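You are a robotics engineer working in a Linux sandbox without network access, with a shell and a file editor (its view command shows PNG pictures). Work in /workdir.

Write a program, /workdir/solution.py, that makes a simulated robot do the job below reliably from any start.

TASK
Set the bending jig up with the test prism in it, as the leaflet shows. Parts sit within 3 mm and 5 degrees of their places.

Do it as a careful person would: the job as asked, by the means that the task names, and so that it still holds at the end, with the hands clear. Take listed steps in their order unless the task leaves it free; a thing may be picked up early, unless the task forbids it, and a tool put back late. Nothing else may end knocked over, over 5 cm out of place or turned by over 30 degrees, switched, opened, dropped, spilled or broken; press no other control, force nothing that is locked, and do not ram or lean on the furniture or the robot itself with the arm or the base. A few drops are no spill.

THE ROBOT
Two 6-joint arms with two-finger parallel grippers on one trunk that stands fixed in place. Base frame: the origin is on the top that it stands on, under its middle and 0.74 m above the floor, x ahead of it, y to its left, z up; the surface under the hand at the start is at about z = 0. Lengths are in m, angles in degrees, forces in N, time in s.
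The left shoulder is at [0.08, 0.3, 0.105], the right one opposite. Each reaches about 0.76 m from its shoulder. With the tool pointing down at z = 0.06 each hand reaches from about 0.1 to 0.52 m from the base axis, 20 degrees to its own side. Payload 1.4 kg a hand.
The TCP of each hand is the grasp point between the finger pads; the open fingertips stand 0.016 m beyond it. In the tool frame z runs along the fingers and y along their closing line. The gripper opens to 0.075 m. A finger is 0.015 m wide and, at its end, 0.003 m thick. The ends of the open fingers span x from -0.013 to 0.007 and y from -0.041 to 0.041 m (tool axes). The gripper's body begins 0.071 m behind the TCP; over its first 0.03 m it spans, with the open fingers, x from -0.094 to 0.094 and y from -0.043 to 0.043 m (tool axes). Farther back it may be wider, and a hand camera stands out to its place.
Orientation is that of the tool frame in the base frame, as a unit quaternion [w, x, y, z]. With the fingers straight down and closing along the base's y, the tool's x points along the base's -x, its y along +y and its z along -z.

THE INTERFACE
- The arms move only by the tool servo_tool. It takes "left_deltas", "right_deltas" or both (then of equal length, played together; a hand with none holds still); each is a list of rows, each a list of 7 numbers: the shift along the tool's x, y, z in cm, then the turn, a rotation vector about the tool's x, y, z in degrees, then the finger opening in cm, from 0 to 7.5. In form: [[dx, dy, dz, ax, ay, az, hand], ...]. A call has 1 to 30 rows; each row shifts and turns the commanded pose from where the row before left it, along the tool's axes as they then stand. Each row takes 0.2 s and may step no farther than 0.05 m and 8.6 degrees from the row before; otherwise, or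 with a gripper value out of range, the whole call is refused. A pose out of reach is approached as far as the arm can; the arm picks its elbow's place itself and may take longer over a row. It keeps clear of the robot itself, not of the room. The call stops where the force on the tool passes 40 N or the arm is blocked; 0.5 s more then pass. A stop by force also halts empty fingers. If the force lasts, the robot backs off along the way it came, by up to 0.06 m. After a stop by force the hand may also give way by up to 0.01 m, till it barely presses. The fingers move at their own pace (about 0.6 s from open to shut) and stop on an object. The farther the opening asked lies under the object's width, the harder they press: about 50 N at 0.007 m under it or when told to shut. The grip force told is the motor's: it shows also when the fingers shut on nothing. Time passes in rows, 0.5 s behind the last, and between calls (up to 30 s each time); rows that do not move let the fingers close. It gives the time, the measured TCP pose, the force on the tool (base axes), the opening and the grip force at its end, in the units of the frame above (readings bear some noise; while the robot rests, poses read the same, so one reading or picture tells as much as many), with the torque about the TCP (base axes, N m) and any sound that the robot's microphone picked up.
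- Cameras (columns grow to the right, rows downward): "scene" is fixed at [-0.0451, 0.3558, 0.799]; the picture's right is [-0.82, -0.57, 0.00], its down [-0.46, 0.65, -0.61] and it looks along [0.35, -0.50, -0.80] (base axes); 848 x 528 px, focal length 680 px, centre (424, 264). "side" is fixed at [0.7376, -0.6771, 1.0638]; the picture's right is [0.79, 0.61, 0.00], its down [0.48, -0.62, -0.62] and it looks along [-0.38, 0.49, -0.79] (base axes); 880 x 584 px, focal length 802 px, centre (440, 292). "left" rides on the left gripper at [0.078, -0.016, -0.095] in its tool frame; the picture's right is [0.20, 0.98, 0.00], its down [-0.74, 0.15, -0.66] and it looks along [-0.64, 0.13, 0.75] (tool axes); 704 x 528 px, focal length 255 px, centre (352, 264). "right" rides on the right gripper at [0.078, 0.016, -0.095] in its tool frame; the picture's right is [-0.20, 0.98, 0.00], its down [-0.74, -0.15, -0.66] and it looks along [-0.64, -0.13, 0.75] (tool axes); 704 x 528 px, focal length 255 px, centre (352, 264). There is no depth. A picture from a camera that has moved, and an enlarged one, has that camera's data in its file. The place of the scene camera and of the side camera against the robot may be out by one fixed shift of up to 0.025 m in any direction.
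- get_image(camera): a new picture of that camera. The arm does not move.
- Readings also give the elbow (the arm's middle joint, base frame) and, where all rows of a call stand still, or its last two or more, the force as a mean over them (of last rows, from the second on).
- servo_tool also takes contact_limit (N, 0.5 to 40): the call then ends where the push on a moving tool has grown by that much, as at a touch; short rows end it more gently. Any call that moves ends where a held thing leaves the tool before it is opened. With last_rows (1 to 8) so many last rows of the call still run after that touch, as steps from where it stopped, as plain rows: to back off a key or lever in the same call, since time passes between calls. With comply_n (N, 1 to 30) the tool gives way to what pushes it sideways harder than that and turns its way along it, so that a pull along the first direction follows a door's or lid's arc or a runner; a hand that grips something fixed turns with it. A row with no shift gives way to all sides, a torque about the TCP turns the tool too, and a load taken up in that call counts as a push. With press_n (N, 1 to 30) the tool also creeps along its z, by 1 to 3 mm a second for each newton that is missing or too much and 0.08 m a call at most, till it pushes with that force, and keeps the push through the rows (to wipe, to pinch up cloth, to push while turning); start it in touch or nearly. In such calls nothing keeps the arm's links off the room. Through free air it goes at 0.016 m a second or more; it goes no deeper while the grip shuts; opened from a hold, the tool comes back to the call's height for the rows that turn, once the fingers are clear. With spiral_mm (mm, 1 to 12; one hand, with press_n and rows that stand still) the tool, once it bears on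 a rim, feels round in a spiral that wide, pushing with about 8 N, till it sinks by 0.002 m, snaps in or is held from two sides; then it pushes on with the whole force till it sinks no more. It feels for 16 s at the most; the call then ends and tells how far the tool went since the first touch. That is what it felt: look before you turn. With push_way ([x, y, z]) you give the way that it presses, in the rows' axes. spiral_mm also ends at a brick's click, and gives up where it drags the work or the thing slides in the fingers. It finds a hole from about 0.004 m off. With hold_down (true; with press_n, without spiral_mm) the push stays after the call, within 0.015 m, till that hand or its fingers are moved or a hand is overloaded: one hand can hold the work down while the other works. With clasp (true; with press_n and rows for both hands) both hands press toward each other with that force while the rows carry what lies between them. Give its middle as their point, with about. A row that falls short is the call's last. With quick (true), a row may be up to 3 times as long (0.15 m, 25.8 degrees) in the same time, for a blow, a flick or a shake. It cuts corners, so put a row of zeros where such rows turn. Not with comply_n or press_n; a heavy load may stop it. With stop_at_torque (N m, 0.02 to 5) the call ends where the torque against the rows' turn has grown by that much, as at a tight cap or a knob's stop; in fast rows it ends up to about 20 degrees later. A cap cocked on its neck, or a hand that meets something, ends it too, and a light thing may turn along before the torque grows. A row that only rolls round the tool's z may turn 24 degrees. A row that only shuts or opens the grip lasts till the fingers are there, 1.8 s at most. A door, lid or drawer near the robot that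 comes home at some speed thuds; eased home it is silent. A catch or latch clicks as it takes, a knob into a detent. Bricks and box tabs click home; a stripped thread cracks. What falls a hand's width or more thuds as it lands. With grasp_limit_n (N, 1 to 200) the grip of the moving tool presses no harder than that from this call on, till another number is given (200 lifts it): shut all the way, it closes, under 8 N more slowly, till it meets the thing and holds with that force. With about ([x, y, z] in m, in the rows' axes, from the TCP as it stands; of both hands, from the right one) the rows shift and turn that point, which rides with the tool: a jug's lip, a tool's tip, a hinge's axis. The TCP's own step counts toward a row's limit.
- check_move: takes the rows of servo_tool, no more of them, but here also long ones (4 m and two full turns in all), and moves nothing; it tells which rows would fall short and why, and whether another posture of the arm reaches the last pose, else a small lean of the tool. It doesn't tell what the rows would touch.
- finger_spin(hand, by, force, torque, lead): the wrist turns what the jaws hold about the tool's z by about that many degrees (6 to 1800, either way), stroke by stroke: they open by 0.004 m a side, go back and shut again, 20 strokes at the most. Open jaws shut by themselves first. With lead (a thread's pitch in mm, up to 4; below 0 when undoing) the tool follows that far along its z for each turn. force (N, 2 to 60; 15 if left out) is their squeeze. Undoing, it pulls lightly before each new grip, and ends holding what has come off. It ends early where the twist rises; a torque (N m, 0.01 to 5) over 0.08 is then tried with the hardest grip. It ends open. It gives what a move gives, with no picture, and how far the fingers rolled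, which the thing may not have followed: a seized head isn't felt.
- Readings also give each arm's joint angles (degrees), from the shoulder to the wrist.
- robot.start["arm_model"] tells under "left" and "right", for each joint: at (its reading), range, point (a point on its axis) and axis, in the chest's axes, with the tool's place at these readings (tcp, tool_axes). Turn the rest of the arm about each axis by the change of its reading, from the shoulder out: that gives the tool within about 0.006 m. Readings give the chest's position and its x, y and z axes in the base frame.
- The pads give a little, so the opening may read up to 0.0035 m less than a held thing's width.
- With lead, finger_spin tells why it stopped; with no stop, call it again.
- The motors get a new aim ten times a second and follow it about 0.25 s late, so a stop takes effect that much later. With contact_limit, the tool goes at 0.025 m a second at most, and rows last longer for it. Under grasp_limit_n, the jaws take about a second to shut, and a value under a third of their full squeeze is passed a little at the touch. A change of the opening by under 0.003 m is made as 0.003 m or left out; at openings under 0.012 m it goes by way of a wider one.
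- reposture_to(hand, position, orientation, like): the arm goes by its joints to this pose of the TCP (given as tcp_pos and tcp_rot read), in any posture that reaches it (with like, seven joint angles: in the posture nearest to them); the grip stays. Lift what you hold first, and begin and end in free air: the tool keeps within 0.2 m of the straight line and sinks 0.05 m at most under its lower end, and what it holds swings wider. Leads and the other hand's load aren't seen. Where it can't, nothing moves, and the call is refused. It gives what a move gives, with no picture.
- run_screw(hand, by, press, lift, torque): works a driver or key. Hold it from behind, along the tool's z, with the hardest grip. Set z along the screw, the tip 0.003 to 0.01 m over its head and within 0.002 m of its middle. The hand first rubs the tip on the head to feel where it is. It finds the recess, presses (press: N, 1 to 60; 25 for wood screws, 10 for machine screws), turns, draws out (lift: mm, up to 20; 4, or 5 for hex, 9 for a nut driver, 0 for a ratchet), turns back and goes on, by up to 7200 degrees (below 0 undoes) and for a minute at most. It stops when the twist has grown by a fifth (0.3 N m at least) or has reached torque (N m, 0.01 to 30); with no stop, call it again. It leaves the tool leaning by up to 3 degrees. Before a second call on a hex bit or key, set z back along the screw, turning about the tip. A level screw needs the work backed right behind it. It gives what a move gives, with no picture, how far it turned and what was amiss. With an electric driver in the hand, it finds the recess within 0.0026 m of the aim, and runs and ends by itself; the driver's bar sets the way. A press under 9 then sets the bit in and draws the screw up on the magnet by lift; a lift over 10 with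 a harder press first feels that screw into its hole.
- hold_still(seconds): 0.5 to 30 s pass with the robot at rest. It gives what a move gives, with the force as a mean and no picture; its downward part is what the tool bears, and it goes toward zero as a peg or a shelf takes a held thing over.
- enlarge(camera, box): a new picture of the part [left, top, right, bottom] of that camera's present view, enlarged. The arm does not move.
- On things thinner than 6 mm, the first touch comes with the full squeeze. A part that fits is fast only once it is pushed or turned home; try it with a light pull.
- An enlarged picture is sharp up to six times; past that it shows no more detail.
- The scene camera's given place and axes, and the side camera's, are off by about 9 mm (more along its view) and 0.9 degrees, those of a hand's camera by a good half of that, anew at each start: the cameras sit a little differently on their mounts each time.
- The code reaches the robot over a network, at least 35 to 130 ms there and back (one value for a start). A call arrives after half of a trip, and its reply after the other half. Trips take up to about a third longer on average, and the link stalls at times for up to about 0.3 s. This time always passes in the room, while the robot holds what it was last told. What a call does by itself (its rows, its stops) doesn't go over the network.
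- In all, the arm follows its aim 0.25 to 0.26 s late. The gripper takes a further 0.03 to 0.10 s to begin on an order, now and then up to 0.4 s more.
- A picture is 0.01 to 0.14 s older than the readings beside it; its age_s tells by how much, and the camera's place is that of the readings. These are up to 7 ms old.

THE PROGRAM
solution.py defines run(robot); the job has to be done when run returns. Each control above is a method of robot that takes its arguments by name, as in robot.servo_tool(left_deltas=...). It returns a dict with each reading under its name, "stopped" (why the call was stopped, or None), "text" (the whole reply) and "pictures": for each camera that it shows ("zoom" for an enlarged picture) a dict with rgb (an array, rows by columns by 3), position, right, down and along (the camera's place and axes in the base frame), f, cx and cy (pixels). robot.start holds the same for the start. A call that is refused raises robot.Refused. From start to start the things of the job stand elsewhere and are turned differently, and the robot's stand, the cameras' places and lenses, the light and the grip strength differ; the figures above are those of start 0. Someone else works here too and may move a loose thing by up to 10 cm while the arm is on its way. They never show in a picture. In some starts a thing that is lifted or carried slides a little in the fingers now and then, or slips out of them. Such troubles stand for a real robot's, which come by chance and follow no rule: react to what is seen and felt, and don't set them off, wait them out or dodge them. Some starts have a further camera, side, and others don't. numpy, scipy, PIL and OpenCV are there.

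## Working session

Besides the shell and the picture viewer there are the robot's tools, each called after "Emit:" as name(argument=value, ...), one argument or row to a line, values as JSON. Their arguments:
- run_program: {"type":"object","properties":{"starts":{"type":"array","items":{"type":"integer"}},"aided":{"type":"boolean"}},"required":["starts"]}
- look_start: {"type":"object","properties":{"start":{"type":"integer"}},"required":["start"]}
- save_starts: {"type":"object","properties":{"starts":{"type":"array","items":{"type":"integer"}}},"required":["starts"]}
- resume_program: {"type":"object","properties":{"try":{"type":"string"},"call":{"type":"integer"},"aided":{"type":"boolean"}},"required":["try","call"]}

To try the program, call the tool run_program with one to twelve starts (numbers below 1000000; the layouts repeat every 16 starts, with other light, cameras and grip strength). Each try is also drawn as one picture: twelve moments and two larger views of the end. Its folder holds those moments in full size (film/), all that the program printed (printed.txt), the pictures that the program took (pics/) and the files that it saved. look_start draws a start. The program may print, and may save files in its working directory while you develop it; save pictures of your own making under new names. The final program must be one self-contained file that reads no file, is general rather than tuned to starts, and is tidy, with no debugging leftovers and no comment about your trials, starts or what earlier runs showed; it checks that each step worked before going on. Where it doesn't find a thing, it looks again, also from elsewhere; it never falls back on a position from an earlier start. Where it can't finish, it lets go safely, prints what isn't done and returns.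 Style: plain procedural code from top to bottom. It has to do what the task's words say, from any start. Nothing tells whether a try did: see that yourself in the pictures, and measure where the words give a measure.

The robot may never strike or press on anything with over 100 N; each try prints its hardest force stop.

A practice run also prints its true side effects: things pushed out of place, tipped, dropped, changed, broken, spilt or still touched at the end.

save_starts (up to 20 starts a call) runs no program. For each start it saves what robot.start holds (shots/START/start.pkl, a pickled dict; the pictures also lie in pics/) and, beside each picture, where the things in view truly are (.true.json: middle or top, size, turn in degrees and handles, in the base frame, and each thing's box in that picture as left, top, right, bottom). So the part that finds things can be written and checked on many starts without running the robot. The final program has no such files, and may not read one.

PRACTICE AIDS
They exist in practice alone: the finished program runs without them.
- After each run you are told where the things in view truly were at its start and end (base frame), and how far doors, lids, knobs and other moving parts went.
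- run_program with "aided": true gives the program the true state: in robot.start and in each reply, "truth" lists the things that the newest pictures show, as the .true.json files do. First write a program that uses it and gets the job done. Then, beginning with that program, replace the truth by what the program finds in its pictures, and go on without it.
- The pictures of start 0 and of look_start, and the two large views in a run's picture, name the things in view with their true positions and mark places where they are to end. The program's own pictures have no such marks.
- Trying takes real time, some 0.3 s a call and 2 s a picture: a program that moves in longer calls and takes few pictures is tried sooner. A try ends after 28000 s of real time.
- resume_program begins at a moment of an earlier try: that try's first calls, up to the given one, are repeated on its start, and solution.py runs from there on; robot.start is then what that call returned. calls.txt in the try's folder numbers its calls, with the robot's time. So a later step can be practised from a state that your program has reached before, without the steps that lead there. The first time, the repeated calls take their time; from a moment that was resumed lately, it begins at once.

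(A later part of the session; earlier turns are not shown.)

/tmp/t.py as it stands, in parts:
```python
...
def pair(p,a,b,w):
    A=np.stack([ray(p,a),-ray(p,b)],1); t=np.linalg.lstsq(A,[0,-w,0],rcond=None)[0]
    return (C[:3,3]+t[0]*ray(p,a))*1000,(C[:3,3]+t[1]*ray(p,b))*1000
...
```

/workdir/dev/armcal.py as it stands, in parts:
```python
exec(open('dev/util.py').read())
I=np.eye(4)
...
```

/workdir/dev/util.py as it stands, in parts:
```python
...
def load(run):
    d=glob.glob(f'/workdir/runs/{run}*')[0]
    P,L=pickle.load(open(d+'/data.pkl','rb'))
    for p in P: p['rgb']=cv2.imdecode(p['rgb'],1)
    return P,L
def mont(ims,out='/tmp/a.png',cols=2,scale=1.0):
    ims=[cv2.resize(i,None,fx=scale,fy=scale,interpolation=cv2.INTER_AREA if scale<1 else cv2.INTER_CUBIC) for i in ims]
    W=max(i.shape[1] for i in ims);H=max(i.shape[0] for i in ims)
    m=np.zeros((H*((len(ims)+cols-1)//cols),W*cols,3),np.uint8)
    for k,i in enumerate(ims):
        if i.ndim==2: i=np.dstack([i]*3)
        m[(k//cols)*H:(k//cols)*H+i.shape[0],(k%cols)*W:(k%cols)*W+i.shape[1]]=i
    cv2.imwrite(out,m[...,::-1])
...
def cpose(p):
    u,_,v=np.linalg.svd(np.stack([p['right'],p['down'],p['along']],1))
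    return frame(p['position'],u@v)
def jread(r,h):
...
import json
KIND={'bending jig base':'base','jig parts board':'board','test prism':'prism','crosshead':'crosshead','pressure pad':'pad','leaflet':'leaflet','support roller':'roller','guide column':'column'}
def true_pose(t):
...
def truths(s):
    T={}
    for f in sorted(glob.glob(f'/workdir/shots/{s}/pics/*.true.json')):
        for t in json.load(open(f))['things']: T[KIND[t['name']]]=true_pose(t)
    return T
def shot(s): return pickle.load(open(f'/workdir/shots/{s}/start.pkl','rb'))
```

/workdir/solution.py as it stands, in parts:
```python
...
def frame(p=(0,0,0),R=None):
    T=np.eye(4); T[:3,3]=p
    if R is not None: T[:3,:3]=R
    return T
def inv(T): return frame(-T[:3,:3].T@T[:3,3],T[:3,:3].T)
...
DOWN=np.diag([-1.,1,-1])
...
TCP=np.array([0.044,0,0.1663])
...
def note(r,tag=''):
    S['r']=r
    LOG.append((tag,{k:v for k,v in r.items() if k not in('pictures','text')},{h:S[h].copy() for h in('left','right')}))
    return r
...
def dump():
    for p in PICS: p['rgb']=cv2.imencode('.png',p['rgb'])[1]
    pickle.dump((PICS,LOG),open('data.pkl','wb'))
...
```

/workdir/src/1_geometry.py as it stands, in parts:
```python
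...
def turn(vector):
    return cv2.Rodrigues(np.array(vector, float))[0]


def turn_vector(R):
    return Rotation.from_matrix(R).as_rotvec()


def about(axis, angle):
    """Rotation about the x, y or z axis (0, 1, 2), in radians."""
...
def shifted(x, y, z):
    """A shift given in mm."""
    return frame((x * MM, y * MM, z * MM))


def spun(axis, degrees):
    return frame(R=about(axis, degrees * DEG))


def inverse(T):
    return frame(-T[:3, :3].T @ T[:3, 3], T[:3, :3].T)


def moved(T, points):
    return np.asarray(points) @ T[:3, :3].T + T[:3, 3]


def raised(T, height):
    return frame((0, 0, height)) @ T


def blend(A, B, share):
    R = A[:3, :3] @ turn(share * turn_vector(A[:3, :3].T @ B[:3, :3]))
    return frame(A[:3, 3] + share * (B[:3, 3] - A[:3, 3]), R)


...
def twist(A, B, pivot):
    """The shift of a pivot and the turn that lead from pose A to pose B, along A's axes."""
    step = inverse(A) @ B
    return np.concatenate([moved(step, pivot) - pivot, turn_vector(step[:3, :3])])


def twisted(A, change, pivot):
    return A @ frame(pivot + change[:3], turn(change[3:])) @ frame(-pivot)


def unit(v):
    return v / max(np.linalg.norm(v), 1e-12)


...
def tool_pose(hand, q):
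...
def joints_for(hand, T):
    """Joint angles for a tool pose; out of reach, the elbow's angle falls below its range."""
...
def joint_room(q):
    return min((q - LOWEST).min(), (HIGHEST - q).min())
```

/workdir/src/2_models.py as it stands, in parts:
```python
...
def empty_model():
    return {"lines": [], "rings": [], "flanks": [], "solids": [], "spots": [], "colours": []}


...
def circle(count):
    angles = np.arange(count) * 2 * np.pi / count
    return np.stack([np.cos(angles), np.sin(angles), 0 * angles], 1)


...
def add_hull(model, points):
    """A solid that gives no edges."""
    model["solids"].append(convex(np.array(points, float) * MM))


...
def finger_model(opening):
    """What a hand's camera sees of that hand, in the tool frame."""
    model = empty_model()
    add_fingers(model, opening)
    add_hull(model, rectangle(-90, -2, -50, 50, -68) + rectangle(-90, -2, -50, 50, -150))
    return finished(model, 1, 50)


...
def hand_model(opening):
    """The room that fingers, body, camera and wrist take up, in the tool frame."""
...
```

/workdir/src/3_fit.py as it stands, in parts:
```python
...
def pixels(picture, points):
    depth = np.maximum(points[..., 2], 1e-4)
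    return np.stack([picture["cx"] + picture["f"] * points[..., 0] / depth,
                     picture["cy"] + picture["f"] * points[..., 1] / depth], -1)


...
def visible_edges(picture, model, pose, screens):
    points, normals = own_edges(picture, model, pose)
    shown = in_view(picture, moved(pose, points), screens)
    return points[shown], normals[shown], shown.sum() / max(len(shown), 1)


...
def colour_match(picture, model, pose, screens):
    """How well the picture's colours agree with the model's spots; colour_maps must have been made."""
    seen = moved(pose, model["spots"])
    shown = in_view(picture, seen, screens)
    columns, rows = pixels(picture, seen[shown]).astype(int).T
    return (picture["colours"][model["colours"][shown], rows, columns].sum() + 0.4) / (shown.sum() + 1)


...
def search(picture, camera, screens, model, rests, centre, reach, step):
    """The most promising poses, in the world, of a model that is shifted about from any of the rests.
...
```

```bash
cd /workdir; cat > src/4_belief.py <<'E'
# ---------------------------------------------------------------- what is known
# One Kalman filter holds the errors of both arms and of the fixed cameras, and the places of all
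# things on the table. Other things ride on the board, on the base or in a hand.

ORDER = ("roller 1", "roller 2", "prism", "column 1", "column 2", "crosshead", "pad")
FIXED_CAMERAS = ("scene", "side")
# An arm's errors: lasting and passing joint offsets, then the shift and the tilt of its foot.
ARM_DOUBT = np.array([1, 1, 1, 2.2, 1.6, 2.2, *[0.2] * 6, 0.6, 0.3, 0.2, 0.7, 1.1]) * DEG
CAMERA_DOUBT = np.array([15 * MM] * 3 + [0.7 * DEG] * 3)
PLACE_DOUBT = np.array([40 * MM, 40 * MM, 20 * DEG])
MODEL_DOUBT = np.diag(np.array([0.3 * MM] * 3 + [0.2 * DEG] * 3) ** 2)
DOUBTS = {**dict.fromkeys(HANDS, ARM_DOUBT), **dict.fromkeys(FIXED_CAMERAS, CAMERA_DOUBT),
          **dict.fromkeys(("base", "board", "leaflet") + ORDER, PLACE_DOUBT)}
SLOTS = dict(zip(DOUBTS, np.split(np.arange(sum(map(len, DOUBTS.values()))), np.cumsum([*map(len, DOUBTS.values())]))))

rig = {}
arms = {}
belief = {}
things = {}


class Mishap(Exception):
    """A step that did not work."""


def kind(name):
    return name.split()[0]


def model_of(name):
    return MODELS[kind(name)]


def arm_errors(hand, state):
    errors = (belief["mean"] if state is None else state)[SLOTS[hand]]
    foot = frame(ROOT[hand] + errors[12:15], turn([errors[15], errors[16], 0])) @ frame(-ROOT[hand])
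    return errors[:6] + errors[6:12], foot


def true_tool(hand, joints=None, state=None):
    offsets, foot = arm_errors(hand, state)
    return foot @ tool_pose(hand, (arms[hand]["joints"] if joints is None else joints) + offsets)


def joints_to(hand, pose):
    offsets, foot = arm_errors(hand, None)
    return joints_for(hand, inverse(foot) @ pose) - offsets


def camera_pose(picture, state=None):
    camera = picture["camera"]
    if camera in HANDS:
        return true_tool(camera, picture["joints"], state) @ arms[camera]["mount"]
    return twisted(picture["given"], (belief["mean"] if state is None else state)[SLOTS[camera]], np.zeros(3))


def pose_of(name, state=None):
    on, local = things[name]["on"], things[name]["local"]
    if on == "table":
        x, y, yaw = (belief["mean"] if state is None else state)[SLOTS[name]]
        return frame((x, y, 0), about(2, yaw)) @ local
    return (true_tool(on, state=state) if on in HANDS else pose_of(on, state)) @ local


def fade(slot, spread, kept=0.0):
    """Lets the filter forget all but a share of what it knows of some of its figures."""
    belief["mean"][slot] *= kept
    belief["doubt"][slot, :] *= kept
    belief["doubt"][:, slot] *= kept
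    belief["doubt"][slot, slot] += (1 - kept ** 2) * spread ** 2


def put_on_table(name, pose):
    things[name] = {"on": "table", "local": frame((0, 0, pose[2, 3]), pose[:3, :3])}
    fade(SLOTS[name], PLACE_DOUBT)
    belief["mean"][SLOTS[name][:2]] = pose[:2, 3]


def expectation(name, picture, state):
    """The pose of a thing on the table in a camera's frame, its slopes by the filter's figures, and its doubt."""
    def seen(figures):
        return inverse(camera_pose(picture, figures)) @ pose_of(name, figures)

    expected = seen(state)
    slopes = np.zeros((6, len(state)))
    for k in (*SLOTS[picture["camera"]], *SLOTS[name]):
        slopes[:, k] = twist(expected, seen(state + 1e-5 * (np.arange(len(state)) == k)), model_of(name)["middle"]) / 1e-5
    return expected, slopes, slopes @ belief["doubt"] @ slopes.T + MODEL_DOUBT


def learn(name, picture, result):
    """Takes the fit of a thing on the table into the filter."""
    state = belief["mean"]
    for _ in range(3):
        expected, slopes, doubt = expectation(name, picture, state)
        gain = belief["doubt"] @ slopes.T @ np.linalg.inv(doubt)
        news = twist(expected, result["pose"], model_of(name)["middle"]) + slopes @ (state - belief["mean"])
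        state = belief["mean"] + gain @ news
    left = np.eye(len(state)) - gain @ slopes
    belief.update(mean=state, doubt=left @ belief["doubt"] @ left.T + gain @ (MODEL_DOUBT + result["doubt"]) @ gain.T)


def obstacles(but=()):
    return [(MODELS["stand"], np.eye(4))] + [(model_of(name), pose_of(name)) for name in things if name not in but]


def held_by(hand):
    return [name for name in things if things[name]["on"] == hand]


E
cat > src/5_arm.py <<'E'
# ---------------------------------------------------------------- moving the arms
# A joint trails its command by its friction, and its link trails the joint by the play of its gear.

FRICTION = np.array([0.17, 0.45, 0.38, 0.25, 0.3, 0.25]) * DEG
GEAR_PLAY = np.array([0.13, 0.03, 0.02, 0.03, 0.07, 0.09]) * DEG
JOINT_SIGNS = {"left": np.array([-1, 1, 1, 1, -1, -1]), "right": np.ones(6)}
WIDE_OPEN = 75


def take_readings(reply):
    for hand, arm in arms.items():
        angles = (np.array(reply[hand + "_joint angles"])[[0, 1, 3, 4, 5, 6]] - [0, 0, 0, 0, 90, 0]) * DEG
        told = frame(R=Rotation.from_quat(np.roll(reply[hand + "_tcp_rot"], -1)).as_matrix())
        pose = blend(told, tool_pose(hand, angles * JOINT_SIGNS[hand]), 0.5)
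        motors = joints_for(hand, frame(reply[hand + "_tcp_pos"], pose[:3, :3]))
        change = motors - arm.get("motors", motors)
        joints = np.clip(arm.get("joints", motors), motors - GEAR_PLAY, motors + GEAR_PLAY)
        fade(SLOTS[hand][6:12], ARM_DOUBT[6:12], np.exp(-np.abs(change).max() / (25 * DEG)))
        arm.update(motors=motors, joints=joints, width=reply[hand + "_gripper_width"] / MM)


def forget_command(hand):
    arms[hand].update(command=arms[hand]["motors"], way=np.zeros(6))


def follow(hand, path):
    """Leads the arm's links through these joint angles, one row each."""
    arm = arms[hand]
    here, way, command = arm["joints"], arm["way"], arm["command"]
    rows = []
    for joints in path:
        moving = np.abs(joints - here) > 0.04 * DEG
        new_way = np.where(moving, np.sign(joints - here), way)
        new_command = command + moving * (joints - here) + (new_way - way) * (FRICTION + GEAR_PLAY)
        new_command = np.clip(new_command, LOWEST - DEG, HIGHEST + DEG)
        step = inverse(tool_pose(hand, command)) @ tool_pose(hand, new_command)
        rows.append([*(step[:3, 3] * 100), *(turn_vector(step[:3, :3]) / DEG), arm["opening"] / 10])
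        here, way, command = np.where(moving, joints, here), new_way, new_command
    for first in range(0, len(rows), 30):
        reply = rig["robot"].servo_tool(**{hand + "_deltas": np.array(rows[first:first + 30]).tolist()})
        take_readings(reply)
        if reply["stopped"]:
            forget_command(hand)
            raise Mishap(f"the {hand} arm was stopped: {reply['stopped']}")
    arm.update(command=command, way=way)
    if np.abs(command - arm["motors"]).max() > 5 * DEG:
        forget_command(hand)


def paced(hand, joints_at, step):
    """Rows along a way, given as joint angles for shares from 0 to 1, that start and end gently."""
    poses = [tool_pose(hand, joints_at(share)) for share in np.linspace(0, 1, 13)]
    pace = 12 * np.max([gap(A, B) for A, B in zip(poses, poses[1:])], 0) / [step, 170 * DEG * step]
    shares = np.linspace(0, 1, int(1.5 * pace.max()) + 3)[1:]
    return [joints_at(share) for share in shares ** 2 * (3 - 2 * shares)]


def swing_through(hand, corners):
    follow(hand, [joints for a, b in zip(corners, corners[1:]) if np.abs(a - b).max() > 0.1 * DEG
                  for joints in paced(hand, lambda share: a + share * (b - a), 38 * MM)] + [corners[-1]])


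def glide(hand, goal, step=15 * MM):
    """Moves the tool in a straight line, by at most `step` in a row."""
    start = true_tool(hand)
    if joint_room(joints_to(hand, goal)) < -1.5 * DEG:
        raise Mishap(f"the {hand} arm can't reach that far")
    follow(hand, paced(hand, lambda share: joints_to(hand, blend(start, goal, share)), step) + [joints_to(hand, goal)])


def settle(hand, goal, tolerance=0.5 * MM):
    """Moves the tool to a pose close by, and makes up for what friction has left over."""
    for _ in range(5):
        distance, angle = gap(true_tool(hand), goal)
        if distance + angle * 40 * MM < tolerance + 0.1 * MM:
            return
        glide(hand, goal)


def set_fingers(hand, opening):
    arms[hand]["opening"] = opening
    follow(hand, [arms[hand]["joints"]] * 3)


E
cat > src/6_look.py <<'E'
# ---------------------------------------------------------------- looking

MOUNTS = {"left": frame((0.078, -0.016, -0.0945), turn(np.array([-34.31, -27.97, 74.7]) * DEG)),
          "right": frame((0.078, 0.016, -0.095), turn(np.array([-29.48, -36.21, 96.83]) * DEG))}
SEARCH_STEP = {"base": 5, "board": 5, "leaflet": 9, "prism": 4, "crosshead": 4, "pad": 3, "roller": 3, "column": 3}
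SEARCH_TURNS = {"base": np.arange(-90, 90, 6), "board": np.arange(-180, 180, 6), "leaflet": np.arange(-44, 45, 4), "pad": [0]}
TABLE_MIDDLE, TABLE_REACH = np.array([0.36, 0, 0]), (0.32, 0.58)
FOUND = 0.5


def links_model(hand):
    """A rough shape of an arm as it stands."""
    model = empty_model()
    pan, shoulder = arms[hand]["joints"][:2]
    elbow = ROOT[hand] + about(2, pan) @ [0.02 + UPPER_ARM * np.sin(shoulder), 0, UPPER_ARM * np.cos(shoulder)]
    wrist = moved(true_tool(hand), -WRIST_TO_TCP) + WRIST_LINK * UP
    cube = np.array(list(product((-40, 40), repeat=3)))
    for a, b in ((ROOT[hand], elbow), (elbow, wrist)):
        add_hull(model, np.vstack([a / MM + cube, b / MM + cube]))
    return model


def as_picture(shot, camera):
    u, _, v = np.linalg.svd(np.stack([shot["right"], shot["down"], shot["along"]], 1))
    picture = {key: shot[key] for key in ("rgb", "f", "cx", "cy")}
    picture.update(camera=camera, given=frame(shot["position"], u @ v))
    if camera in HANDS:
        picture.update(joints=arms[camera]["joints"], fingers=finger_model(round(arms[camera]["width"])))
    else:
        picture["arms"] = [body for hand in HANDS for body in (
            (links_model(hand), np.eye(4)), (hand_model(WIDE_OPEN), true_tool(hand)))]
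    return picture


def shoot(camera, focus=None):
    """A new picture, enlarged to show the points of the world in `focus` if that is given."""
    if focus is not None:
        lens = rig["robot"].start["pictures"][camera]
        size = np.array(lens["rgb"].shape[1::-1])
        spots = np.clip(pixels(lens, moved(inverse(camera_pose(as_picture(lens, camera))), focus)), 0, size)
        half = size * np.clip((np.ptp(spots, axis=0) / size).max() + 0.08, 0.3, 1) / 2
        if half[0] < 0.42 * size[0]:
            middle = np.clip((spots.min(0) + spots.max(0)) / 2, half, size - half)
            box = np.round([*(middle - half), *(middle + half)]).astype(int).tolist()
            return as_picture(rig["robot"].enlarge(camera=camera, box=box)["pictures"]["zoom"], camera)
    return as_picture(rig["robot"].get_image(camera=camera)["pictures"][camera], camera)


def screens_for(picture, name):
    """All that may hide the named thing, in the camera's frame."""
    back = inverse(camera_pose(picture))
    screens = [(model, back @ pose) for model, pose in obstacles([name]) + picture.get("arms", [])]
    if picture["camera"] in HANDS:
        screens.append((picture["fingers"], inverse(arms[picture["camera"]]["mount"])))
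    return screens


def best_fit(picture, model, expected, doubt, screens, starts, enough=0.6):
    """Fits a model from one start after the other, till one does well."""
    best = None
    for start in starts:
        result = fit(picture, model, expected, doubt, screens, start, (4, 2.5, 1.5, 0.8, 0.5))
        if best is None or result["score"] > best["score"]:
            best = result
        if best["score"] > enough:
            break
    return fit(picture, model, expected, doubt, screens, best["pose"], (0.5, 0.3))


def scattered(model, expected, doubt, count):
    """The expected pose, and others such as the doubt allows."""
    draws = np.random.default_rng(0).normal(size=(count, 6)) * np.linspace(0, 1.5, count)[:, None] ** 0.5
    return (twisted(expected, change, model["middle"]) for change in draws @ np.linalg.cholesky(doubt).T)


def doubt_about(local, pivot, shifts, turns):
    """The doubt of a pose that may be out by so many mm and degrees along the axes it is given in."""
    R = local[:3, :3].T
    slopes = np.block([[R, R @ np.cross(moved(local, pivot), np.eye(3))], [0 * R, R]])
    return (slopes * np.concatenate([np.array(shifts) * MM, np.array(turns) * DEG]) ** 2) @ slopes.T


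def calibrate_camera(hand):
    """Finds how the hand's camera sits by looking at the fingers."""
    picture = shoot(hand, moved(true_tool(hand), MM * np.array(list(product((-30, 8), (-52, 52), (-20, 18))))))
    model, expected = picture["fingers"], inverse(MOUNTS[hand])
    doubt = doubt_about(expected, model["middle"], (5, 5, 5), (0.35, 0.35, 0.35))
    result = best_fit(picture, model, expected, doubt, [], scattered(model, expected, doubt, 14), 0.75)
    if result["score"] > FOUND:
        arms[hand]["mount"] = inverse(result["pose"])
    return result["score"] > FOUND


def candidates(name, picture, rests, centre, reach):
    """Places on the table where the picture may show a thing, the best first, each with its merit."""
    model, camera, screens = model_of(name), camera_pose(picture), screens_for(picture, name)
    back, others = inverse(camera), obstacles([name] + [n for n in things if things[n]["on"] in (name, *HANDS)])
    found = []
    for pose in search(picture, camera, screens, model, rests, centre, reach, SEARCH_STEP[kind(name)] * MM):
        if clearance([(model, pose)], others) > -15 * MM:
            doubt = doubt_about(frame(R=pose[:3, :3]), np.zeros(3), (8, 8, 10), (2, 2, 6))
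            result = fit(picture, model, back @ pose, doubt, screens, back @ pose, (4, 2.5, 1.5, 1))
            colours = colour_match(picture, model, result["pose"], screens)
            merit = result["score"] * min(1, 0.45 + 0.8 * colours) * min(1, 0.5 + result["share"])
            found.append({"merit": merit, "pose": pose, "seen": result["pose"], "picture": picture})
    return sorted(found, key=lambda entry: -entry["merit"])


def sight(name, picture, starts=None):
    """Looks for a thing on the table about where it is expected, and learns from it."""
    model, screens = model_of(name), screens_for(picture, name)
    expected, _, doubt = expectation(name, picture, belief["mean"])
    result = best_fit(picture, model, expected, doubt, screens, starts or [expected])
    blur = np.sqrt(np.trace(doubt[:3, :3]))
    if not starts and (result["score"] < 0.6 or blur > 6 * MM):
        pose = pose_of(name)
        rests = [spun(2, yaw) @ frame((0, 0, pose[2, 3]), pose[:3, :3]) for yaw in (-10, -5, 0, 5, 10)]
        near = candidates(name, picture, rests, pose[:3, 3] * [1, 1, 0], (2 * blur + 10 * MM,) * 2)
        other = best_fit(picture, model, expected, doubt, screens, [entry["seen"] for entry in near[:2]] or [expected])
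        result = max(result, other, key=lambda entry: entry["score"])
    change = twist(expected, result["pose"], model["middle"])
    if result["score"] < FOUND or result["share"] < 0.12 or change @ np.linalg.solve(doubt, change) > 60:
        return False
    learn(name, picture, result)
    return True


def adopt(name, entry):
    """Takes a candidate for the thing's new place, if it stands a closer look."""
    before = things.get(name), belief["mean"].copy(), belief["doubt"].copy()
    put_on_table(name, entry["pose"])
    if sight(name, entry["picture"], [entry["seen"]]):
        return True
    things[name], belief["mean"], belief["doubt"] = before
    if not things[name]:
        del things[name]
    return False


def turned_rests(name, pose):
    turns = SEARCH_TURNS.get(kind(name), np.arange(-90, 90, 6))
    return [spun(2, yaw) @ frame((0, 0, pose[2, 3]), pose[:3, :3]) for yaw in turns]


def sight_or_seek(name, picture):
    """Looks for a thing on the table where it is expected, and else as far round as it may have been moved."""
    if sight(name, picture):
        return True
    pose = pose_of(name)
    found = candidates(name, picture, turned_rests(name, pose), pose[:3, 3] * [1, 1, 0], (0.13, 0.13))
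    return bool(found) and found[0]["merit"] > FOUND and adopt(name, found[0])


def measure(name, picture, shifts, turns, tries=12):
    """Measures how a thing sits on what it rides on; it may be out by so much along that one's axes."""
    model, local = model_of(name), things[name]["local"]
    expected = inverse(camera_pose(picture)) @ pose_of(name)
    pivot = model["middle"] - (0 if things[name]["on"] in HANDS else local[:3, :3].T @ moved(local, model["middle"]))
    doubt = doubt_about(local, pivot, shifts, turns)
    result = best_fit(picture, model, expected, doubt, screens_for(picture, name), scattered(model, expected, doubt, tries))
    if result["score"] < FOUND:
        return False
    things[name]["local"] = local @ inverse(expected) @ result["pose"]
    return True


def box_around(point, half):
    return point + half * np.array(list(product((-1, 1), repeat=3)))


E
cat > src/7_plan.py <<'E'
# ---------------------------------------------------------------- planning

def spins(step):
    return [spun(2, angle) for angle in range(0, 360, step)]


def grasps(heights, depths, tilts):
    """Tool poses in a part's frame: the pads meet it at a height on its axis, so far beyond the TCP."""
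    return [shifted(0, 0, height) @ spun(1, -tilt) @ frame(R=DOWN) @ shifted(1, 0, -depth)
            for height, depth, tilt in product(heights, depths, tilts)]


ROD_TURNS = [flip @ spin for flip in (np.eye(4), spun(0, 180)) for spin in spins(10)]
# For each kind of part: its width and the opening to take it (mm), its grasps, the turns that leave
# it as it is, and how far above its seat it comes free (mm).
PARTS = {
    "roller": {"width": 10, "opening": 24, "grasps": grasps((0, 5), (10.5, 12.5), range(70, 141, 10)),
               "turns": ROD_TURNS, "entry": 18},
    "column": {"width": 14, "opening": 40, "grasps": grasps((24, 36), (9, 12), range(0, 71, 10)),
               "turns": ROD_TURNS, "entry": 22},
    "prism": {"width": 40, "opening": 64, "grasps": grasps((-2,), (9,), range(-20, 41, 10)),
              "turns": [spun(0, roll) @ spin for roll in range(0, 360, 90) for spin in spins(180)], "entry": 12},
    "crosshead": {"width": 31, "opening": 56, "grasps": grasps((21,), (9,), range(-20, 41, 5)),
                  "turns": spins(180), "entry": 53},
    "pad": {"width": 34, "opening": 58, "grasps": grasps((15,), (9,), range(0, 51, 10)),
            "turns": spins(10), "entry": 9}}
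FAR = 30 * MM


def distance_to(model, points):
    points = points[((points > model["low"] - FAR) & (points < model["high"] + FAR)).all(1)]
    if not len(points):
        return FAR
    return np.maximum.reduceat(points @ model["planes"][:, :3].T + model["planes"][:, 3], model["first_planes"], 1).min()


def clearance(bodies, others):
    """The least gap between some (model, pose) pairs and others, up to FAR; below 0 where they overlap."""
    least = FAR
    for (a, A), (b, B) in product(bodies, others):
        if np.linalg.norm(moved(A, a["middle"]) - moved(B, b["middle"])) < a["radius"] + b["radius"] + FAR:
            T = inverse(B) @ A
            spare = 10 * MM if b is MODELS["leaflet"] else 0
            least = min(least, distance_to(b, moved(T, a["probes"])) - spare,
                        distance_to(a, moved(inverse(T), b["probes"])) - spare)
    return least


def lowest(bodies):
    return min(moved(pose, model["corners"])[:, 2].min() for model, pose in bodies)


def height_to_clear(name, pose, tool):
    """How far the tool must rise for its fingertips to be well above a part."""
    top = moved(pose, model_of(name)["corners"])[:, 2].max()
    return max(top - moved(tool, 16 * MM * UP)[2] + 12 * MM, 25 * MM)


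def strain(hand, tool, rise):
    """How awkward it is for the arm to hold the tool so, and so much higher; infinite if it can't."""
    if tool[2, 2] > -0.3:
        return np.inf
    joints = joints_to(hand, tool)
    room = joint_room(joints)
    if room > 2.5 * DEG:
        room = min(room, joint_room(joints_to(hand, raised(tool, rise))))
    if room < 2.5 * DEG:
        return np.inf
    return ((np.arccos(min(-tool[2, 2], 1)) / (40 * DEG)) ** 2 + max(0, 1.25 - room / (8 * DEG)) ** 2
            + 0.3 * (joints[5] / (100 * DEG)) ** 2 + max(0, 2 - joints[2] / (25 * DEG)) ** 2)


def best_turn(hand, name, pose, grasp, opening, entry, bound):
    """The cheapest of a part's like poses at which the hand can take or leave it, and the cost."""
    options = []
    for like in PARTS[kind(name)]["turns"]:
        tool = pose @ like @ grasp
        if tool[2, 2] < -0.3:
            rise = max(height_to_clear(name, pose, tool), entry + 12 * MM)
            options.append((strain(hand, tool, rise), rise, pose @ like))
    best, others = (bound, None), obstacles([name]) + [(model_of(name), pose)]
    for cost, rise, like in sorted(options, key=lambda option: option[0]):
        if cost >= best[0]:
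            break
        room = FAR
        for height in (0, rise / 3, rise):
            body = [(hand_model(opening), raised(like @ grasp, height))]
            room = min(room, lowest(body), clearance(body, others)) if room > 0.8 * MM else room
        cost += max(0, 1.6 - room / (2.5 * MM)) ** 2
        if room > 0.8 * MM and cost < best[0]:
            best = cost, like
    return best


def plan_carry(name, start, goal, entry, hands=HANDS):
    """The best hand and grasp to take a part from one pose to another, or None."""
    part = PARTS[kind(name)]
    best = {"cost": 12.0}
    for hand, grasp in product(hands, part["grasps"]):
        put_cost, put = best_turn(hand, name, goal, grasp, part["width"] + 12, entry, best["cost"])
        if put is not None:
            take_cost, take = best_turn(hand, name, start, grasp, part["opening"], 20 * MM, best["cost"] - put_cost)
            if take is not None:
                best = {"cost": put_cost + take_cost, "hand": hand, "grasp": grasp, "take": take, "put": put}
    return best if "hand" in best else None


def tilted(hand, tool, degrees):
    """The tool with its fingers tilted away from the arm's foot."""
    outward = unit((tool[:3, 3] - ROOT[hand]) * [1, 1, 0])
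    return frame(tool[:3, 3], turn(np.cross(outward, UP) * degrees * DEG) @ tool[:3, :3])


def lifted(hand, tool, height):
    """Joint angles for the tool so much higher, and tilted as far as the wrist needs; or None."""
    for tilt in range(0, 61, 3):
        joints = joints_to(hand, tilted(hand, raised(tool, height), tilt))
        if joint_room(joints) > 0.5 * DEG:
            return joints
    return None


def hand_bodies(hand, tool):
    return ([(hand_model(round(max(arms[hand]["width"], arms[hand]["opening"]))), tool)]
            + [(model_of(name), tool @ things[name]["local"]) for name in held_by(hand)])


def way_is_free(hand, a, b, others, spare, floor):
    for share in np.linspace(0, 1, int(np.abs(b - a).max() / (2.5 * DEG)) + 3):
        bodies = hand_bodies(hand, true_tool(hand, a + share * (b - a)))
        if lowest(bodies) < floor or clearance(bodies, others) < spare:
            return False
    return True


def travel(hand, goal):
    """Takes the tool to a pose by the lowest free way: up, across and down."""
    others = obstacles(held_by(hand))
    floor = 50 * MM if held_by(hand) else 135 * MM
    ends = []
    for tool in (true_tool(hand), goal):
        spare = min(clearance(hand_bodies(hand, tool), others), 8 * MM) - 2 * MM
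        tops = [(height, lifted(hand, tool, height * MM)) for height in (0, 15, 35, 60, 90, 120, 160, 200)]
        ends.append([(height, top) for height, top in tops if top is not None
                     and way_is_free(hand, top, top, others, 14 * MM, floor)
                     and way_is_free(hand, joints_to(hand, tool), top, others, spare, -1)])
    for (_, a), (_, b) in sorted(product(*ends), key=lambda pair: pair[0][0] + pair[1][0]):
        if way_is_free(hand, a, b, others, 14 * MM, floor):
            swing_through(hand, [arms[hand]["joints"], a, b, joints_to(hand, goal)])
            return
    raise Mishap(f"there is no free way for the {hand} arm")


def park_pose(hand):
    return true_tool(hand, np.array([55 if hand == "left" else -55, -25, 100, 75, 0, 0]) * DEG)


def park(hand):
    if gap(true_tool(hand), park_pose(hand))[0] > 30 * MM:
        travel(hand, park_pose(hand))


def turn_to(hand):
    """Gets the other arm out of this one's way."""
    park(HANDS[hand == "left"])


def view_pose(hand, point, roll=0):
    """A free pose from which the hand's camera looks down on a point, and its cost."""
    best, others = (np.inf, None), obstacles()
    for tilt, spin in product(range(10, 56, 15), (0, 30, -30, 60, -60)):
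        pan = np.arctan2(*(point - ROOT[hand])[1::-1])
        tool = tilted(hand, frame(point, about(2, pan + (roll + spin) * DEG) @ DOWN), tilt)
        tool = tool @ frame((0, 0, (0.175 - point[2]) / tool[2, 2]))
        cost = strain(hand, tool, 0) + abs(spin) / 30
        if cost < best[0] and clearance(hand_bodies(hand, tool), others) > 20 * MM:
            best = cost, tool
    return best


def view(point, hands=HANDS, roll=0):
    """A picture of a point's surroundings by the hand that gets there more easily, or None."""
    hand = min(hands, key=lambda hand: np.linalg.norm(point - ROOT[hand]))
    tool = view_pose(hand, point, roll)[1]
    if tool is None:
        return None
    turn_to(hand)
    travel(hand, tool)
    return shoot(hand)


E
cat > src/8_job.py <<'E'
# ---------------------------------------------------------------- finding the things

FIRST_RESTS = {"leaflet": spun(2, -90), "base": np.eye(4), "board": np.eye(4), "crosshead": np.eye(4),
               "prism": shifted(0, 0, 20), "pad": np.eye(4)}
ON_BOARD = {"roller 1": shifted(20, 0, 21) @ spun(0, 90), "roller 2": shifted(75, 0, 21) @ spun(0, 90),
            "column 1": shifted(-60, 35, 63), "column 2": shifted(-60, -35, 63)}
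CROSSHEAD_HEIGHT = 76
SEATS = {"roller": [shifted(x, 0, 35) @ spun(0, 90) for x in (50, -50)], "prism": [shifted(0, 0, 60)],
         "column": [shifted(0, y, 73) for y in (58, -58)],
         "crosshead": [shifted(0, 0, CROSSHEAD_HEIGHT) @ spun(2, 90)], "pad": [shifted(0, 0, CROSSHEAD_HEIGHT + 30.5)]}
VIEW_POINTS = [np.array([x, y, 0]) for x, y in product((0.24, 0.46), (-0.38, -0.13, 0.13, 0.38))]


def fixed_pictures():
    return [shoot(camera) for camera in FIXED_CAMERAS if camera in rig["robot"].start["pictures"]]


def find_in(name, pictures, rests, merit):
    """Searches the whole table for a thing, and takes the best candidate that has the merit asked."""
    centre, reach = (np.array([0.68, 0, 0]), (0.2, 0.35)) if name == "leaflet" else (TABLE_MIDDLE, TABLE_REACH)
    found = []
    for picture in pictures:
        found += candidates(name, picture, rests, centre, reach)
        if any(entry["merit"] > 0.68 for entry in found):
            break
    return any(entry["merit"] > merit and adopt(name, entry) for entry in sorted(found, key=lambda e: -e["merit"]))


def find_by_hand(name, rests, near):
    """Takes a hand's camera over the table, outward from a point, till it sees the thing."""
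    for point in [near] + sorted(VIEW_POINTS, key=lambda point: np.linalg.norm(point - near)):
        picture = view(point)
        if picture and find_in(name, [picture], rests, 0.55):
            return
    raise Mishap(f"the {name} can't be found")


def start_up(robot):
    """Lifts the hands off the table's things, parks them, and gives the fixed cameras' pictures."""
    rig["robot"] = robot
    spreads = np.concatenate(list(DOUBTS.values()))
    belief.update(mean=0 * spreads, doubt=np.diag(spreads ** 2))
    things.clear()
    arms.update({hand: {"opening": WIDE_OPEN, "mount": MOUNTS[hand]} for hand in HANDS})
    take_readings(robot.start)
    pictures = [as_picture(shot, camera) for camera, shot in robot.start["pictures"].items() if camera in FIXED_CAMERAS]
    for hand in HANDS:
        forget_command(hand)
        swing_through(hand, [arms[hand]["joints"]] + [lifted(hand, true_tool(hand), rise * MM) for rise in (25, 70)])
        park(hand)
        calibrate_camera(hand)
    return fixed_pictures() + pictures


def survey(pictures):
    for name, rest in FIRST_RESTS.items():
        if find_in(name, pictures, turned_rests(name, rest), 0.42) and name == "base":
            for picture in pictures:
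                sight(name, picture)
    for name, near in (("board", (0.35, -0.3, 0)), ("base", (0.33, 0, 0))):
        if name not in things:
            find_by_hand(name, turned_rests(name, FIRST_RESTS[name]), np.array(near))
    things.update({name: {"on": "board", "local": local} for name, local in ON_BOARD.items()})
    for hand in HANDS:
        for roll in (-35, 35):
            picture = view(pose_of("base")[:3, 3], [hand], roll)
            if not (picture and sight_or_seek("base", picture)):
                raise Mishap("the base can't be made out")


# ---------------------------------------------------------------- taking and setting down

def look_at(hand, name):
    """Measures a part that lies before the hand."""
    on = things[name]["on"]
    corners = moved(pose_of(name), model_of(name)["corners"])
    picture = shoot(hand, np.vstack([corners, box_around(corners.mean(0), 40 * MM if on == "table" else 55 * MM)]))
    if on == "table":
        return sight(name, picture) or sight_or_seek(name, shoot(hand))
    if not sight(on, picture):
        picture = shoot(hand)
        if not sight_or_seek(on, picture):
            return False
    return measure(name, picture, (1.5, 1.5, 0.6), (2.5, 2.5, 2.5))


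def check_hold(hand, name):
    if abs(arms[hand]["width"] - PARTS[kind(name)]["width"] + 1) > 4:
        raise Mishap(f"the {name} is not in the fingers")


def take(name, plan):
    """Grips a part and lifts it clear. False if it lay elsewhere than planned and is still there."""
    hand, part, planned = plan["hand"], PARTS[kind(name)], plan["take"] @ plan["grasp"]
    grasp = inverse(pose_of(name)) @ planned
    rise = height_to_clear(name, pose_of(name), planned)
    turn_to(hand)
    arms[hand]["opening"] = part["opening"]
    travel(hand, raised(planned, rise))
    for height in (rise, 0, 0):
        if not look_at(hand, name):
            raise Mishap(f"the {name} is not where it was")
        distance, angle = gap(pose_of(name) @ grasp, planned)
        if distance > 15 * MM or angle > 8 * DEG:
            glide(hand, raised(true_tool(hand), rise - height))
            return False
        planned = pose_of(name) @ grasp
        if height:
            settle(hand, raised(planned, height), 1.5 * MM)
        elif gap(true_tool(hand), planned)[0] < 1.2 * MM:
            break
        settle(hand, planned)
    set_fingers(hand, 0)
    check_hold(hand, name)
    things[name] = {"on": hand, "local": inverse(plan["grasp"])}
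    glide(hand, raised(true_tool(hand), 32 * MM), 8 * MM)
    check_hold(hand, name)
    return True


def look_at_seat(hand, name, seat):
    """Measures the base and the held part in one picture; gives the part's pose on the base."""
    corners = moved(pose_of(name), model_of(name)["corners"])
    picture = shoot(hand, np.vstack([corners, box_around(moved(pose_of("base"), seat[:3, 3] * [1, 1, 0] + 0.04 * UP), 45 * MM)]))
    if not sight("base", picture):
        picture = shoot(hand)
        if not sight_or_seek("base", picture):
            raise Mishap("the base is not where it was")
    if not measure(name, picture, (3, 0.4, 3), (0.6, 5, 0.6), 30):
        raise Mishap(f"the {name} can't be made out in the fingers")
    return inverse(pose_of("base")) @ pose_of(name)


def set_in(name, plan, seat):
    """Brings a held part over its seat, lines it up by sight, and lowers it till it sits."""
    hand, part = plan["hand"], PARTS[kind(name)]
    entry = part["entry"] * MM

    def tool_at(height):
        return raised(pose_of("base") @ seat @ inverse(things[name]["local"]), height)

    travel(hand, tool_at(entry + 14 * MM))
    check_hold(hand, name)
    for attempt in range(4):
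        for look in range(6):
            now = look_at_seat(hand, name, seat)
            miss = moved(now, model_of(name)["corners"]) - moved(seat, model_of(name)["corners"])
            if look and np.linalg.norm(miss[:, :2], axis=1).max() < 0.9 * MM:
                break
            settle(hand, tool_at(entry + 5 * MM), 0.35 * MM)
        glide(hand, tool_at(-2 * MM), 4 * MM)
        if look_at_seat(hand, name, seat)[2, 3] - seat[2, 3] < 3 * MM:
            break
        glide(hand, raised(true_tool(hand), entry), 6 * MM)
    things[name] = {"on": "base", "local": seat}
    set_fingers(hand, part["width"] + 12)
    glide(hand, raised(true_tool(hand), height_to_clear(name, pose_of(name), true_tool(hand))), 10 * MM)


def fit_part(name, done):
    base = pose_of("base")
    free = [seat for seat in SEATS[kind(name)] if all(gap(seat, other)[0] > 5 * MM for other in done.values())]
    seat = max(free, key=lambda seat: np.linalg.norm((base @ seat)[:3, 3] - ROOT["right"]))
    for attempt in range(4):
        plan = plan_carry(name, pose_of(name), pose_of("base") @ seat, PARTS[kind(name)]["entry"] * MM)
        if not plan:
            raise Mishap(f"no hand can fit the {name}")
        like_seat = inverse(pose_of("base")) @ plan["put"]
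        if take(name, plan):
            set_in(name, plan, like_seat)
            look_at(plan["hand"], name)
            done[name] = seat
            return


def run(robot):
    done = {}
    try:
        survey(start_up(robot))
        for name in ORDER:
            fit_part(name, done)
        for hand in HANDS:
            park(hand)
    except Mishap as mishap:
        print("Stopped:", mishap)
E
cat > dev/hooks.py <<'E'


# ======== development hooks
import time as _time, pickle as _pickle, traceback as _tb
np.set_printoptions(precision=2, suppress=True, linewidth=200)
_D = {"n": 0, "calls": 0, "t": 0, "pics": [], "t0": _time.time()}
def _log(*a): print(f"[{_D['calls']} {_D['t']:.0f}s]", *a, flush=True)
def _wrap(name, after=None, before=None):
    f = globals()[name]
    def g(*a, **k):
        if before: before(*a, **k)
        r = f(*a, **k)
        if after: after(r, *a, **k)
        return r
    globals()[name] = g
class _Robot:
    def __init__(s, r): s.r = r; s.start = r.start
    def __getattr__(s, n):
        def f(**k):
            _D["calls"] += 1
            r = getattr(s.r, n)(**k); _D["t"] = r.get("t", _D["t"]); _D["reply"] = r
            if r.get("truth"): _D["truth"] = r["truth"]
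            if r.get("stopped"): _log("STOPPED", r["stopped"])
            for l in r["text"].splitlines():
                if "sound" in l.lower() or "heard" in l.lower() or "short" in l.lower(): _log("TEXT", l[:200])
            return r
        return f
def _pic(p, *a, **k):
    _D["n"] += 1; p["n"] = _D["n"]; p["marks"] = []; _D["pics"].append(p)
    p["state"] = dict(call=_D["calls"], things={n: dict(t) for n, t in things.items()}, belief={k: v.copy() for k, v in belief.items()}, arms={h: dict(a) for h, a in arms.items()}, truth=_D.get("truth"))
    for q in _D["pics"][:-6]:
        if q["camera"] in HANDS:
            for key in (0.8, 1.3, 2.2, "colours"): q.pop(key, None)
_wrap("shoot", _pic)
def _kind(model): return next((k for k, m in MODELS.items() if m is model), "fingers")
def _bf(r, picture, model, expected, doubt, screens, starts, *a):
    c = twist(expected, r["pose"], model["middle"])
    _log(f"  fit #{picture.get('n')} {picture['camera']} f{picture['f']:.0f} {_kind(model)} s={r['score']:.2f} sh={r['share']:.2f} chi={c @ np.linalg.solve(doubt, c):.0f}", (c[:3] / MM).round(1), (c[3:] / DEG).round(1))
    if "marks" in picture: picture["marks"].append((_kind(model), r["score"], pixels(picture, moved(r["pose"], visible_edges(picture, model, r["pose"], screens)[0]))))
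_wrap("best_fit", _bf)
_wrap("candidates", lambda r, name, picture, *a: _log(f"  cand #{picture.get('n')} {picture['camera']} {name}", [(round(float(e["merit"]), 2), (e["pose"][:3, 3] / MM).round().astype(int).tolist()) for e in r[:3]]))
_wrap("plan_carry", lambda r, name, *a: _log("PLAN", name, r and (r["hand"], round(r["cost"], 2), (joints_to(r["hand"], r["take"] @ r["grasp"]) / DEG).round(), (joints_to(r["hand"], r["put"] @ r["grasp"]) / DEG).round(), (inverse(r["grasp"])[:3, 3] / MM).round())))
def _gl(r, hand, goal, *a):
    T = true_tool(hand); rep = _D["reply"]
    _log(f"  {'glide' if a else 'gl'} {hand[0]} z={goal[2,3]/MM:.0f} err", ((T[:3, 3] - goal[:3, 3]) / MM).round(1), f"{gap(T, goal)[1]/DEG:.1f}", "F", np.round(rep[hand + "_contact_force"]), f"w={arms[hand]['width']:.1f}")
_wrap("glide", _gl)
_wrap("travel", lambda r, hand, goal: _log(f"  travel {hand[0]}", (goal[:3, 3] / MM).round(), ((true_tool(hand)[:3, 3] - goal[:3, 3]) / MM).round(1)))
_wrap("set_fingers", lambda r, hand, o: _log("  fingers", hand, o, arms[hand]["width"], _D["reply"][hand + "_finger_force"]))
def _seat(r, hand, name, seat):
    D = r @ inverse(seat); _log("  SEAT", name, ((r[:3, 3] - seat[:3, 3]) / MM).round(1), (turn_vector(D[:3, :3]) / DEG).round(1))
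_wrap("look_at_seat", _seat)
_Mishap_init = Mishap.__init__
Mishap.__init__ = lambda s, m: (_log("MISHAP", m), Exception.__init__(s, m))[1]
_run = run
def run(robot):
    try:
        _run(_Robot(robot))
    except Exception:
        print(_tb.format_exc())
    _log("END real", round(_time.time() - _D["t0"]), "cpu", round(_time.process_time()))
    out = []
    for p in _D["pics"]:
        q = {k: v for k, v in p.items() if k in ("f", "cx", "cy", "camera", "given", "joints", "n", "marks", "state")}
        q["rgb"] = cv2.imencode(".jpg", p["rgb"], [cv2.IMWRITE_JPEG_QUALITY, 97, cv2.IMWRITE_JPEG_SAMPLING_FACTOR, cv2.IMWRITE_JPEG_SAMPLING_FACTOR_444])[1]; out.append(q)
    _pickle.dump((out, None), open("data.pkl", "wb"))
E
cat > build.sh <<'E'
#!/bin/sh
cd /workdir; cat src/*.py > solution.py; [ "$1" = final ] || cat dev/hooks.py >> solution.py; python3 -c "exec(open('solution.py').read())"; wc -l solution.py
E
chmod +x build.sh; ./build.sh
cat > dev/show.py <<'E'
import sys
exec(open('/workdir/dev/util.py').read())
P,_=load(sys.argv[1]); ims=[]
sc=float(os.environ.get('S',0.6))
for n in sys.argv[2:]:
    p=[p for p in P if p['n']==int(n)][0]; im=p['rgb'].copy(); last={}
    for k,s,pts in p['marks']: last[k]=(s,pts)
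    for (k,(s,pts)),col in zip(last.items(),[(255,0,0),(0,255,0),(255,255,0),(0,255,255)]*3):
        if not os.environ.get('RAW'):
            for a in pts: cv2.circle(im,(int((a[0]-.5)*16),int((a[1]-.5)*16)),14,col,-1,cv2.LINE_AA,4)
    cv2.putText(im,f"{n} "+' '.join(f'{k} {s:.2f}' for k,(s,_) in last.items()),(5,25),0,.8,(255,0,255),2); ims.append(im)
mont(ims,'/tmp/a.png',min(len(ims),3 if sc<.8 else 2),sc)
E
cat > /tmp/p.py <<'E'
exec(open('dev/util.py').read())
import time,sys
class R: pass
for s in map(int,sys.argv[1:]):
    T=truths(s); spreads=np.concatenate(list(DOUBTS.values())); belief.update(mean=0*spreads,doubt=np.diag(spreads**2)); things.clear()
    for k in('base','board','prism','crosshead','pad','leaflet'):
        if k in T: put_on_table(k,T[k])
    things.update({n:{'on':'board','local':l} for n,l in ON_BOARD.items()})
    out=''; t=time.time(); done={}
    for name in ORDER:
        if name not in things: continue
        base=pose_of('base')
        free=[seat for seat in SEATS[kind(name)] if all(gap(seat,o)[0]>5*MM for o in done.values())]
        seat=max(free,key=lambda seat:np.linalg.norm((base@seat)[:3,3]-ROOT['right']))
        r=plan_carry(name,pose_of(name),base@seat,PARTS[kind(name)]['entry']*MM)
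        tl=lambda k:np.arccos(-(r[k]@r['grasp'])[2,2])/DEG
        out+=f" {name[:2]} "+(f"{r['hand'][0]} {r['cost']:.1f} {tl('take'):.0f}/{tl('put'):.0f} |" if r else 'NONE |')
        done[name]=seat; things[name]={'on':'base','local':seat}
    print(s,out,f'{time.time()-t:.0f}s',flush=True)
E
(python3 /tmp/p.py 0 1 2 3 4 5 6 7 > /tmp/d0.txt 2>&1 &  python3 /tmp/p.py 8 9 10 11 12 13 14 15 > /tmp/d1.txt 2>&1; wait); cat /tmp/d0.txt /tmp/d1.txt
```

```text
1400 solution.py
0  ro r 0.1 0/0 | ro r 0.0 0/0 | pr r 0.2 10/10 | co r 0.1 10/10 | co r 0.1 10/10 | cr r 2.1 40/40 | pa l 0.6 20/20 | 2s
1  ro r 0.2 0/10 | ro r 0.1 0/0 | pr l 0.5 10/10 | co r 0.5 20/20 | co r 0.5 20/20 | cr l 0.8 15/15 | pa l 0.5 20/20 | 2s
2  ro r 0.1 10/10 | ro r 0.1 10/10 | pr l 0.1 10/10 | co r 0.7 20/20 | co r 0.3 10/10 | cr l 1.6 30/30 | pa l 0.5 20/20 | 3s
3  ro r 0.0 0/0 | ro r 0.0 0/0 | pr l 0.2 10/10 | co r 0.5 20/20 | co r 0.1 10/10 | cr NONE | pa l 0.5 20/20 | 2s
4  ro r 2.7 30/41 | ro r 0.8 20/28 | pr l 0.9 20/20 | co l 2.7 40/40 | co r 2.0 40/40 | cr l 0.9 25/25 | pa l 0.5 20/20 | 2s
5  ro r 0.1 0/0 | ro r 0.1 0/0 | pr l 0.2 10/10 | co r 0.1 10/10 | co r 0.1 10/10 | cr l 0.5 20/20 | pa l 0.5 20/20 | 2s
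6  ro r 0.3 0/10 | ro r 0.1 0/0 | pr l 0.6 20/20 | co r 0.6 20/20 | co r 0.5 20/20 | cr l 0.9 25/25 | pa l 0.5 20/20 | 3s
7  ro r 0.1 0/0 | ro r 0.2 0/10 | pr l 0.2 0/0 | co r 0.1 10/10 | co r 0.1 10/10 | cr l 0.4 15/15 | pa l 0.1 10/10 | 2s
8  ro r 1.3 30/31 | ro r 1.2 30/30 | pr NONE | co l 2.0 40/40 | co r 1.1 30/30 | cr NONE | pa l 0.5 20/20 | 2s
9  ro r 0.0 0/0 | ro r 0.1 10/0 | pr l 0.6 20/20 | co r 0.5 20/20 | co r 0.1 10/10 | cr l 1.5 30/30 | pa l 0.5 20/20 | 2s
10  ro r 0.2 0/10 | ro r 0.2 10/0 | pr r 0.5 10/10 | co r 0.5 20/20 | co r 0.2 10/10 | cr r 1.4 30/30 | pa l 1.1 30/30 | 2s
11  ro r 0.2 10/10 | ro r 0.1 0/10 | pr l 0.2 0/0 | co r 1.1 30/30 | co r 0.4 10/10 | cr l 1.9 20/20 | pa l 0.1 10/10 | 2s
12  ro r 0.2 10/10 | ro r 0.1 10/10 | pr NONE | co r 1.1 20/20 | co r 0.5 20/20 | cr l 0.6 15/15 | pa r 0.1 10/10 | 3s
13  ro r 0.0 0/0 | ro r 0.0 0/0 | pr l 0.0 0/0 | co r 0.5 20/20 | co r 0.1 10/10 | cr r 0.3 15/15 | pa l 0.1 10/10 | 2s
14  ro r 0.3 0/10 | ro r 0.2 0/0 | pr l 0.4 0/0 | co r 0.5 20/20 | co r 0.5 20/20 | cr l 1.4 30/30 | pa l 0.5 20/20 | 2s
15  ro r 0.2 10/10 | ro r 0.1 0/10 | pr l 0.1 0/0 | co r 0.5 20/20 | co r 0.1 10/10 | cr NONE | pa l 0.1 10/10 | 2s
```

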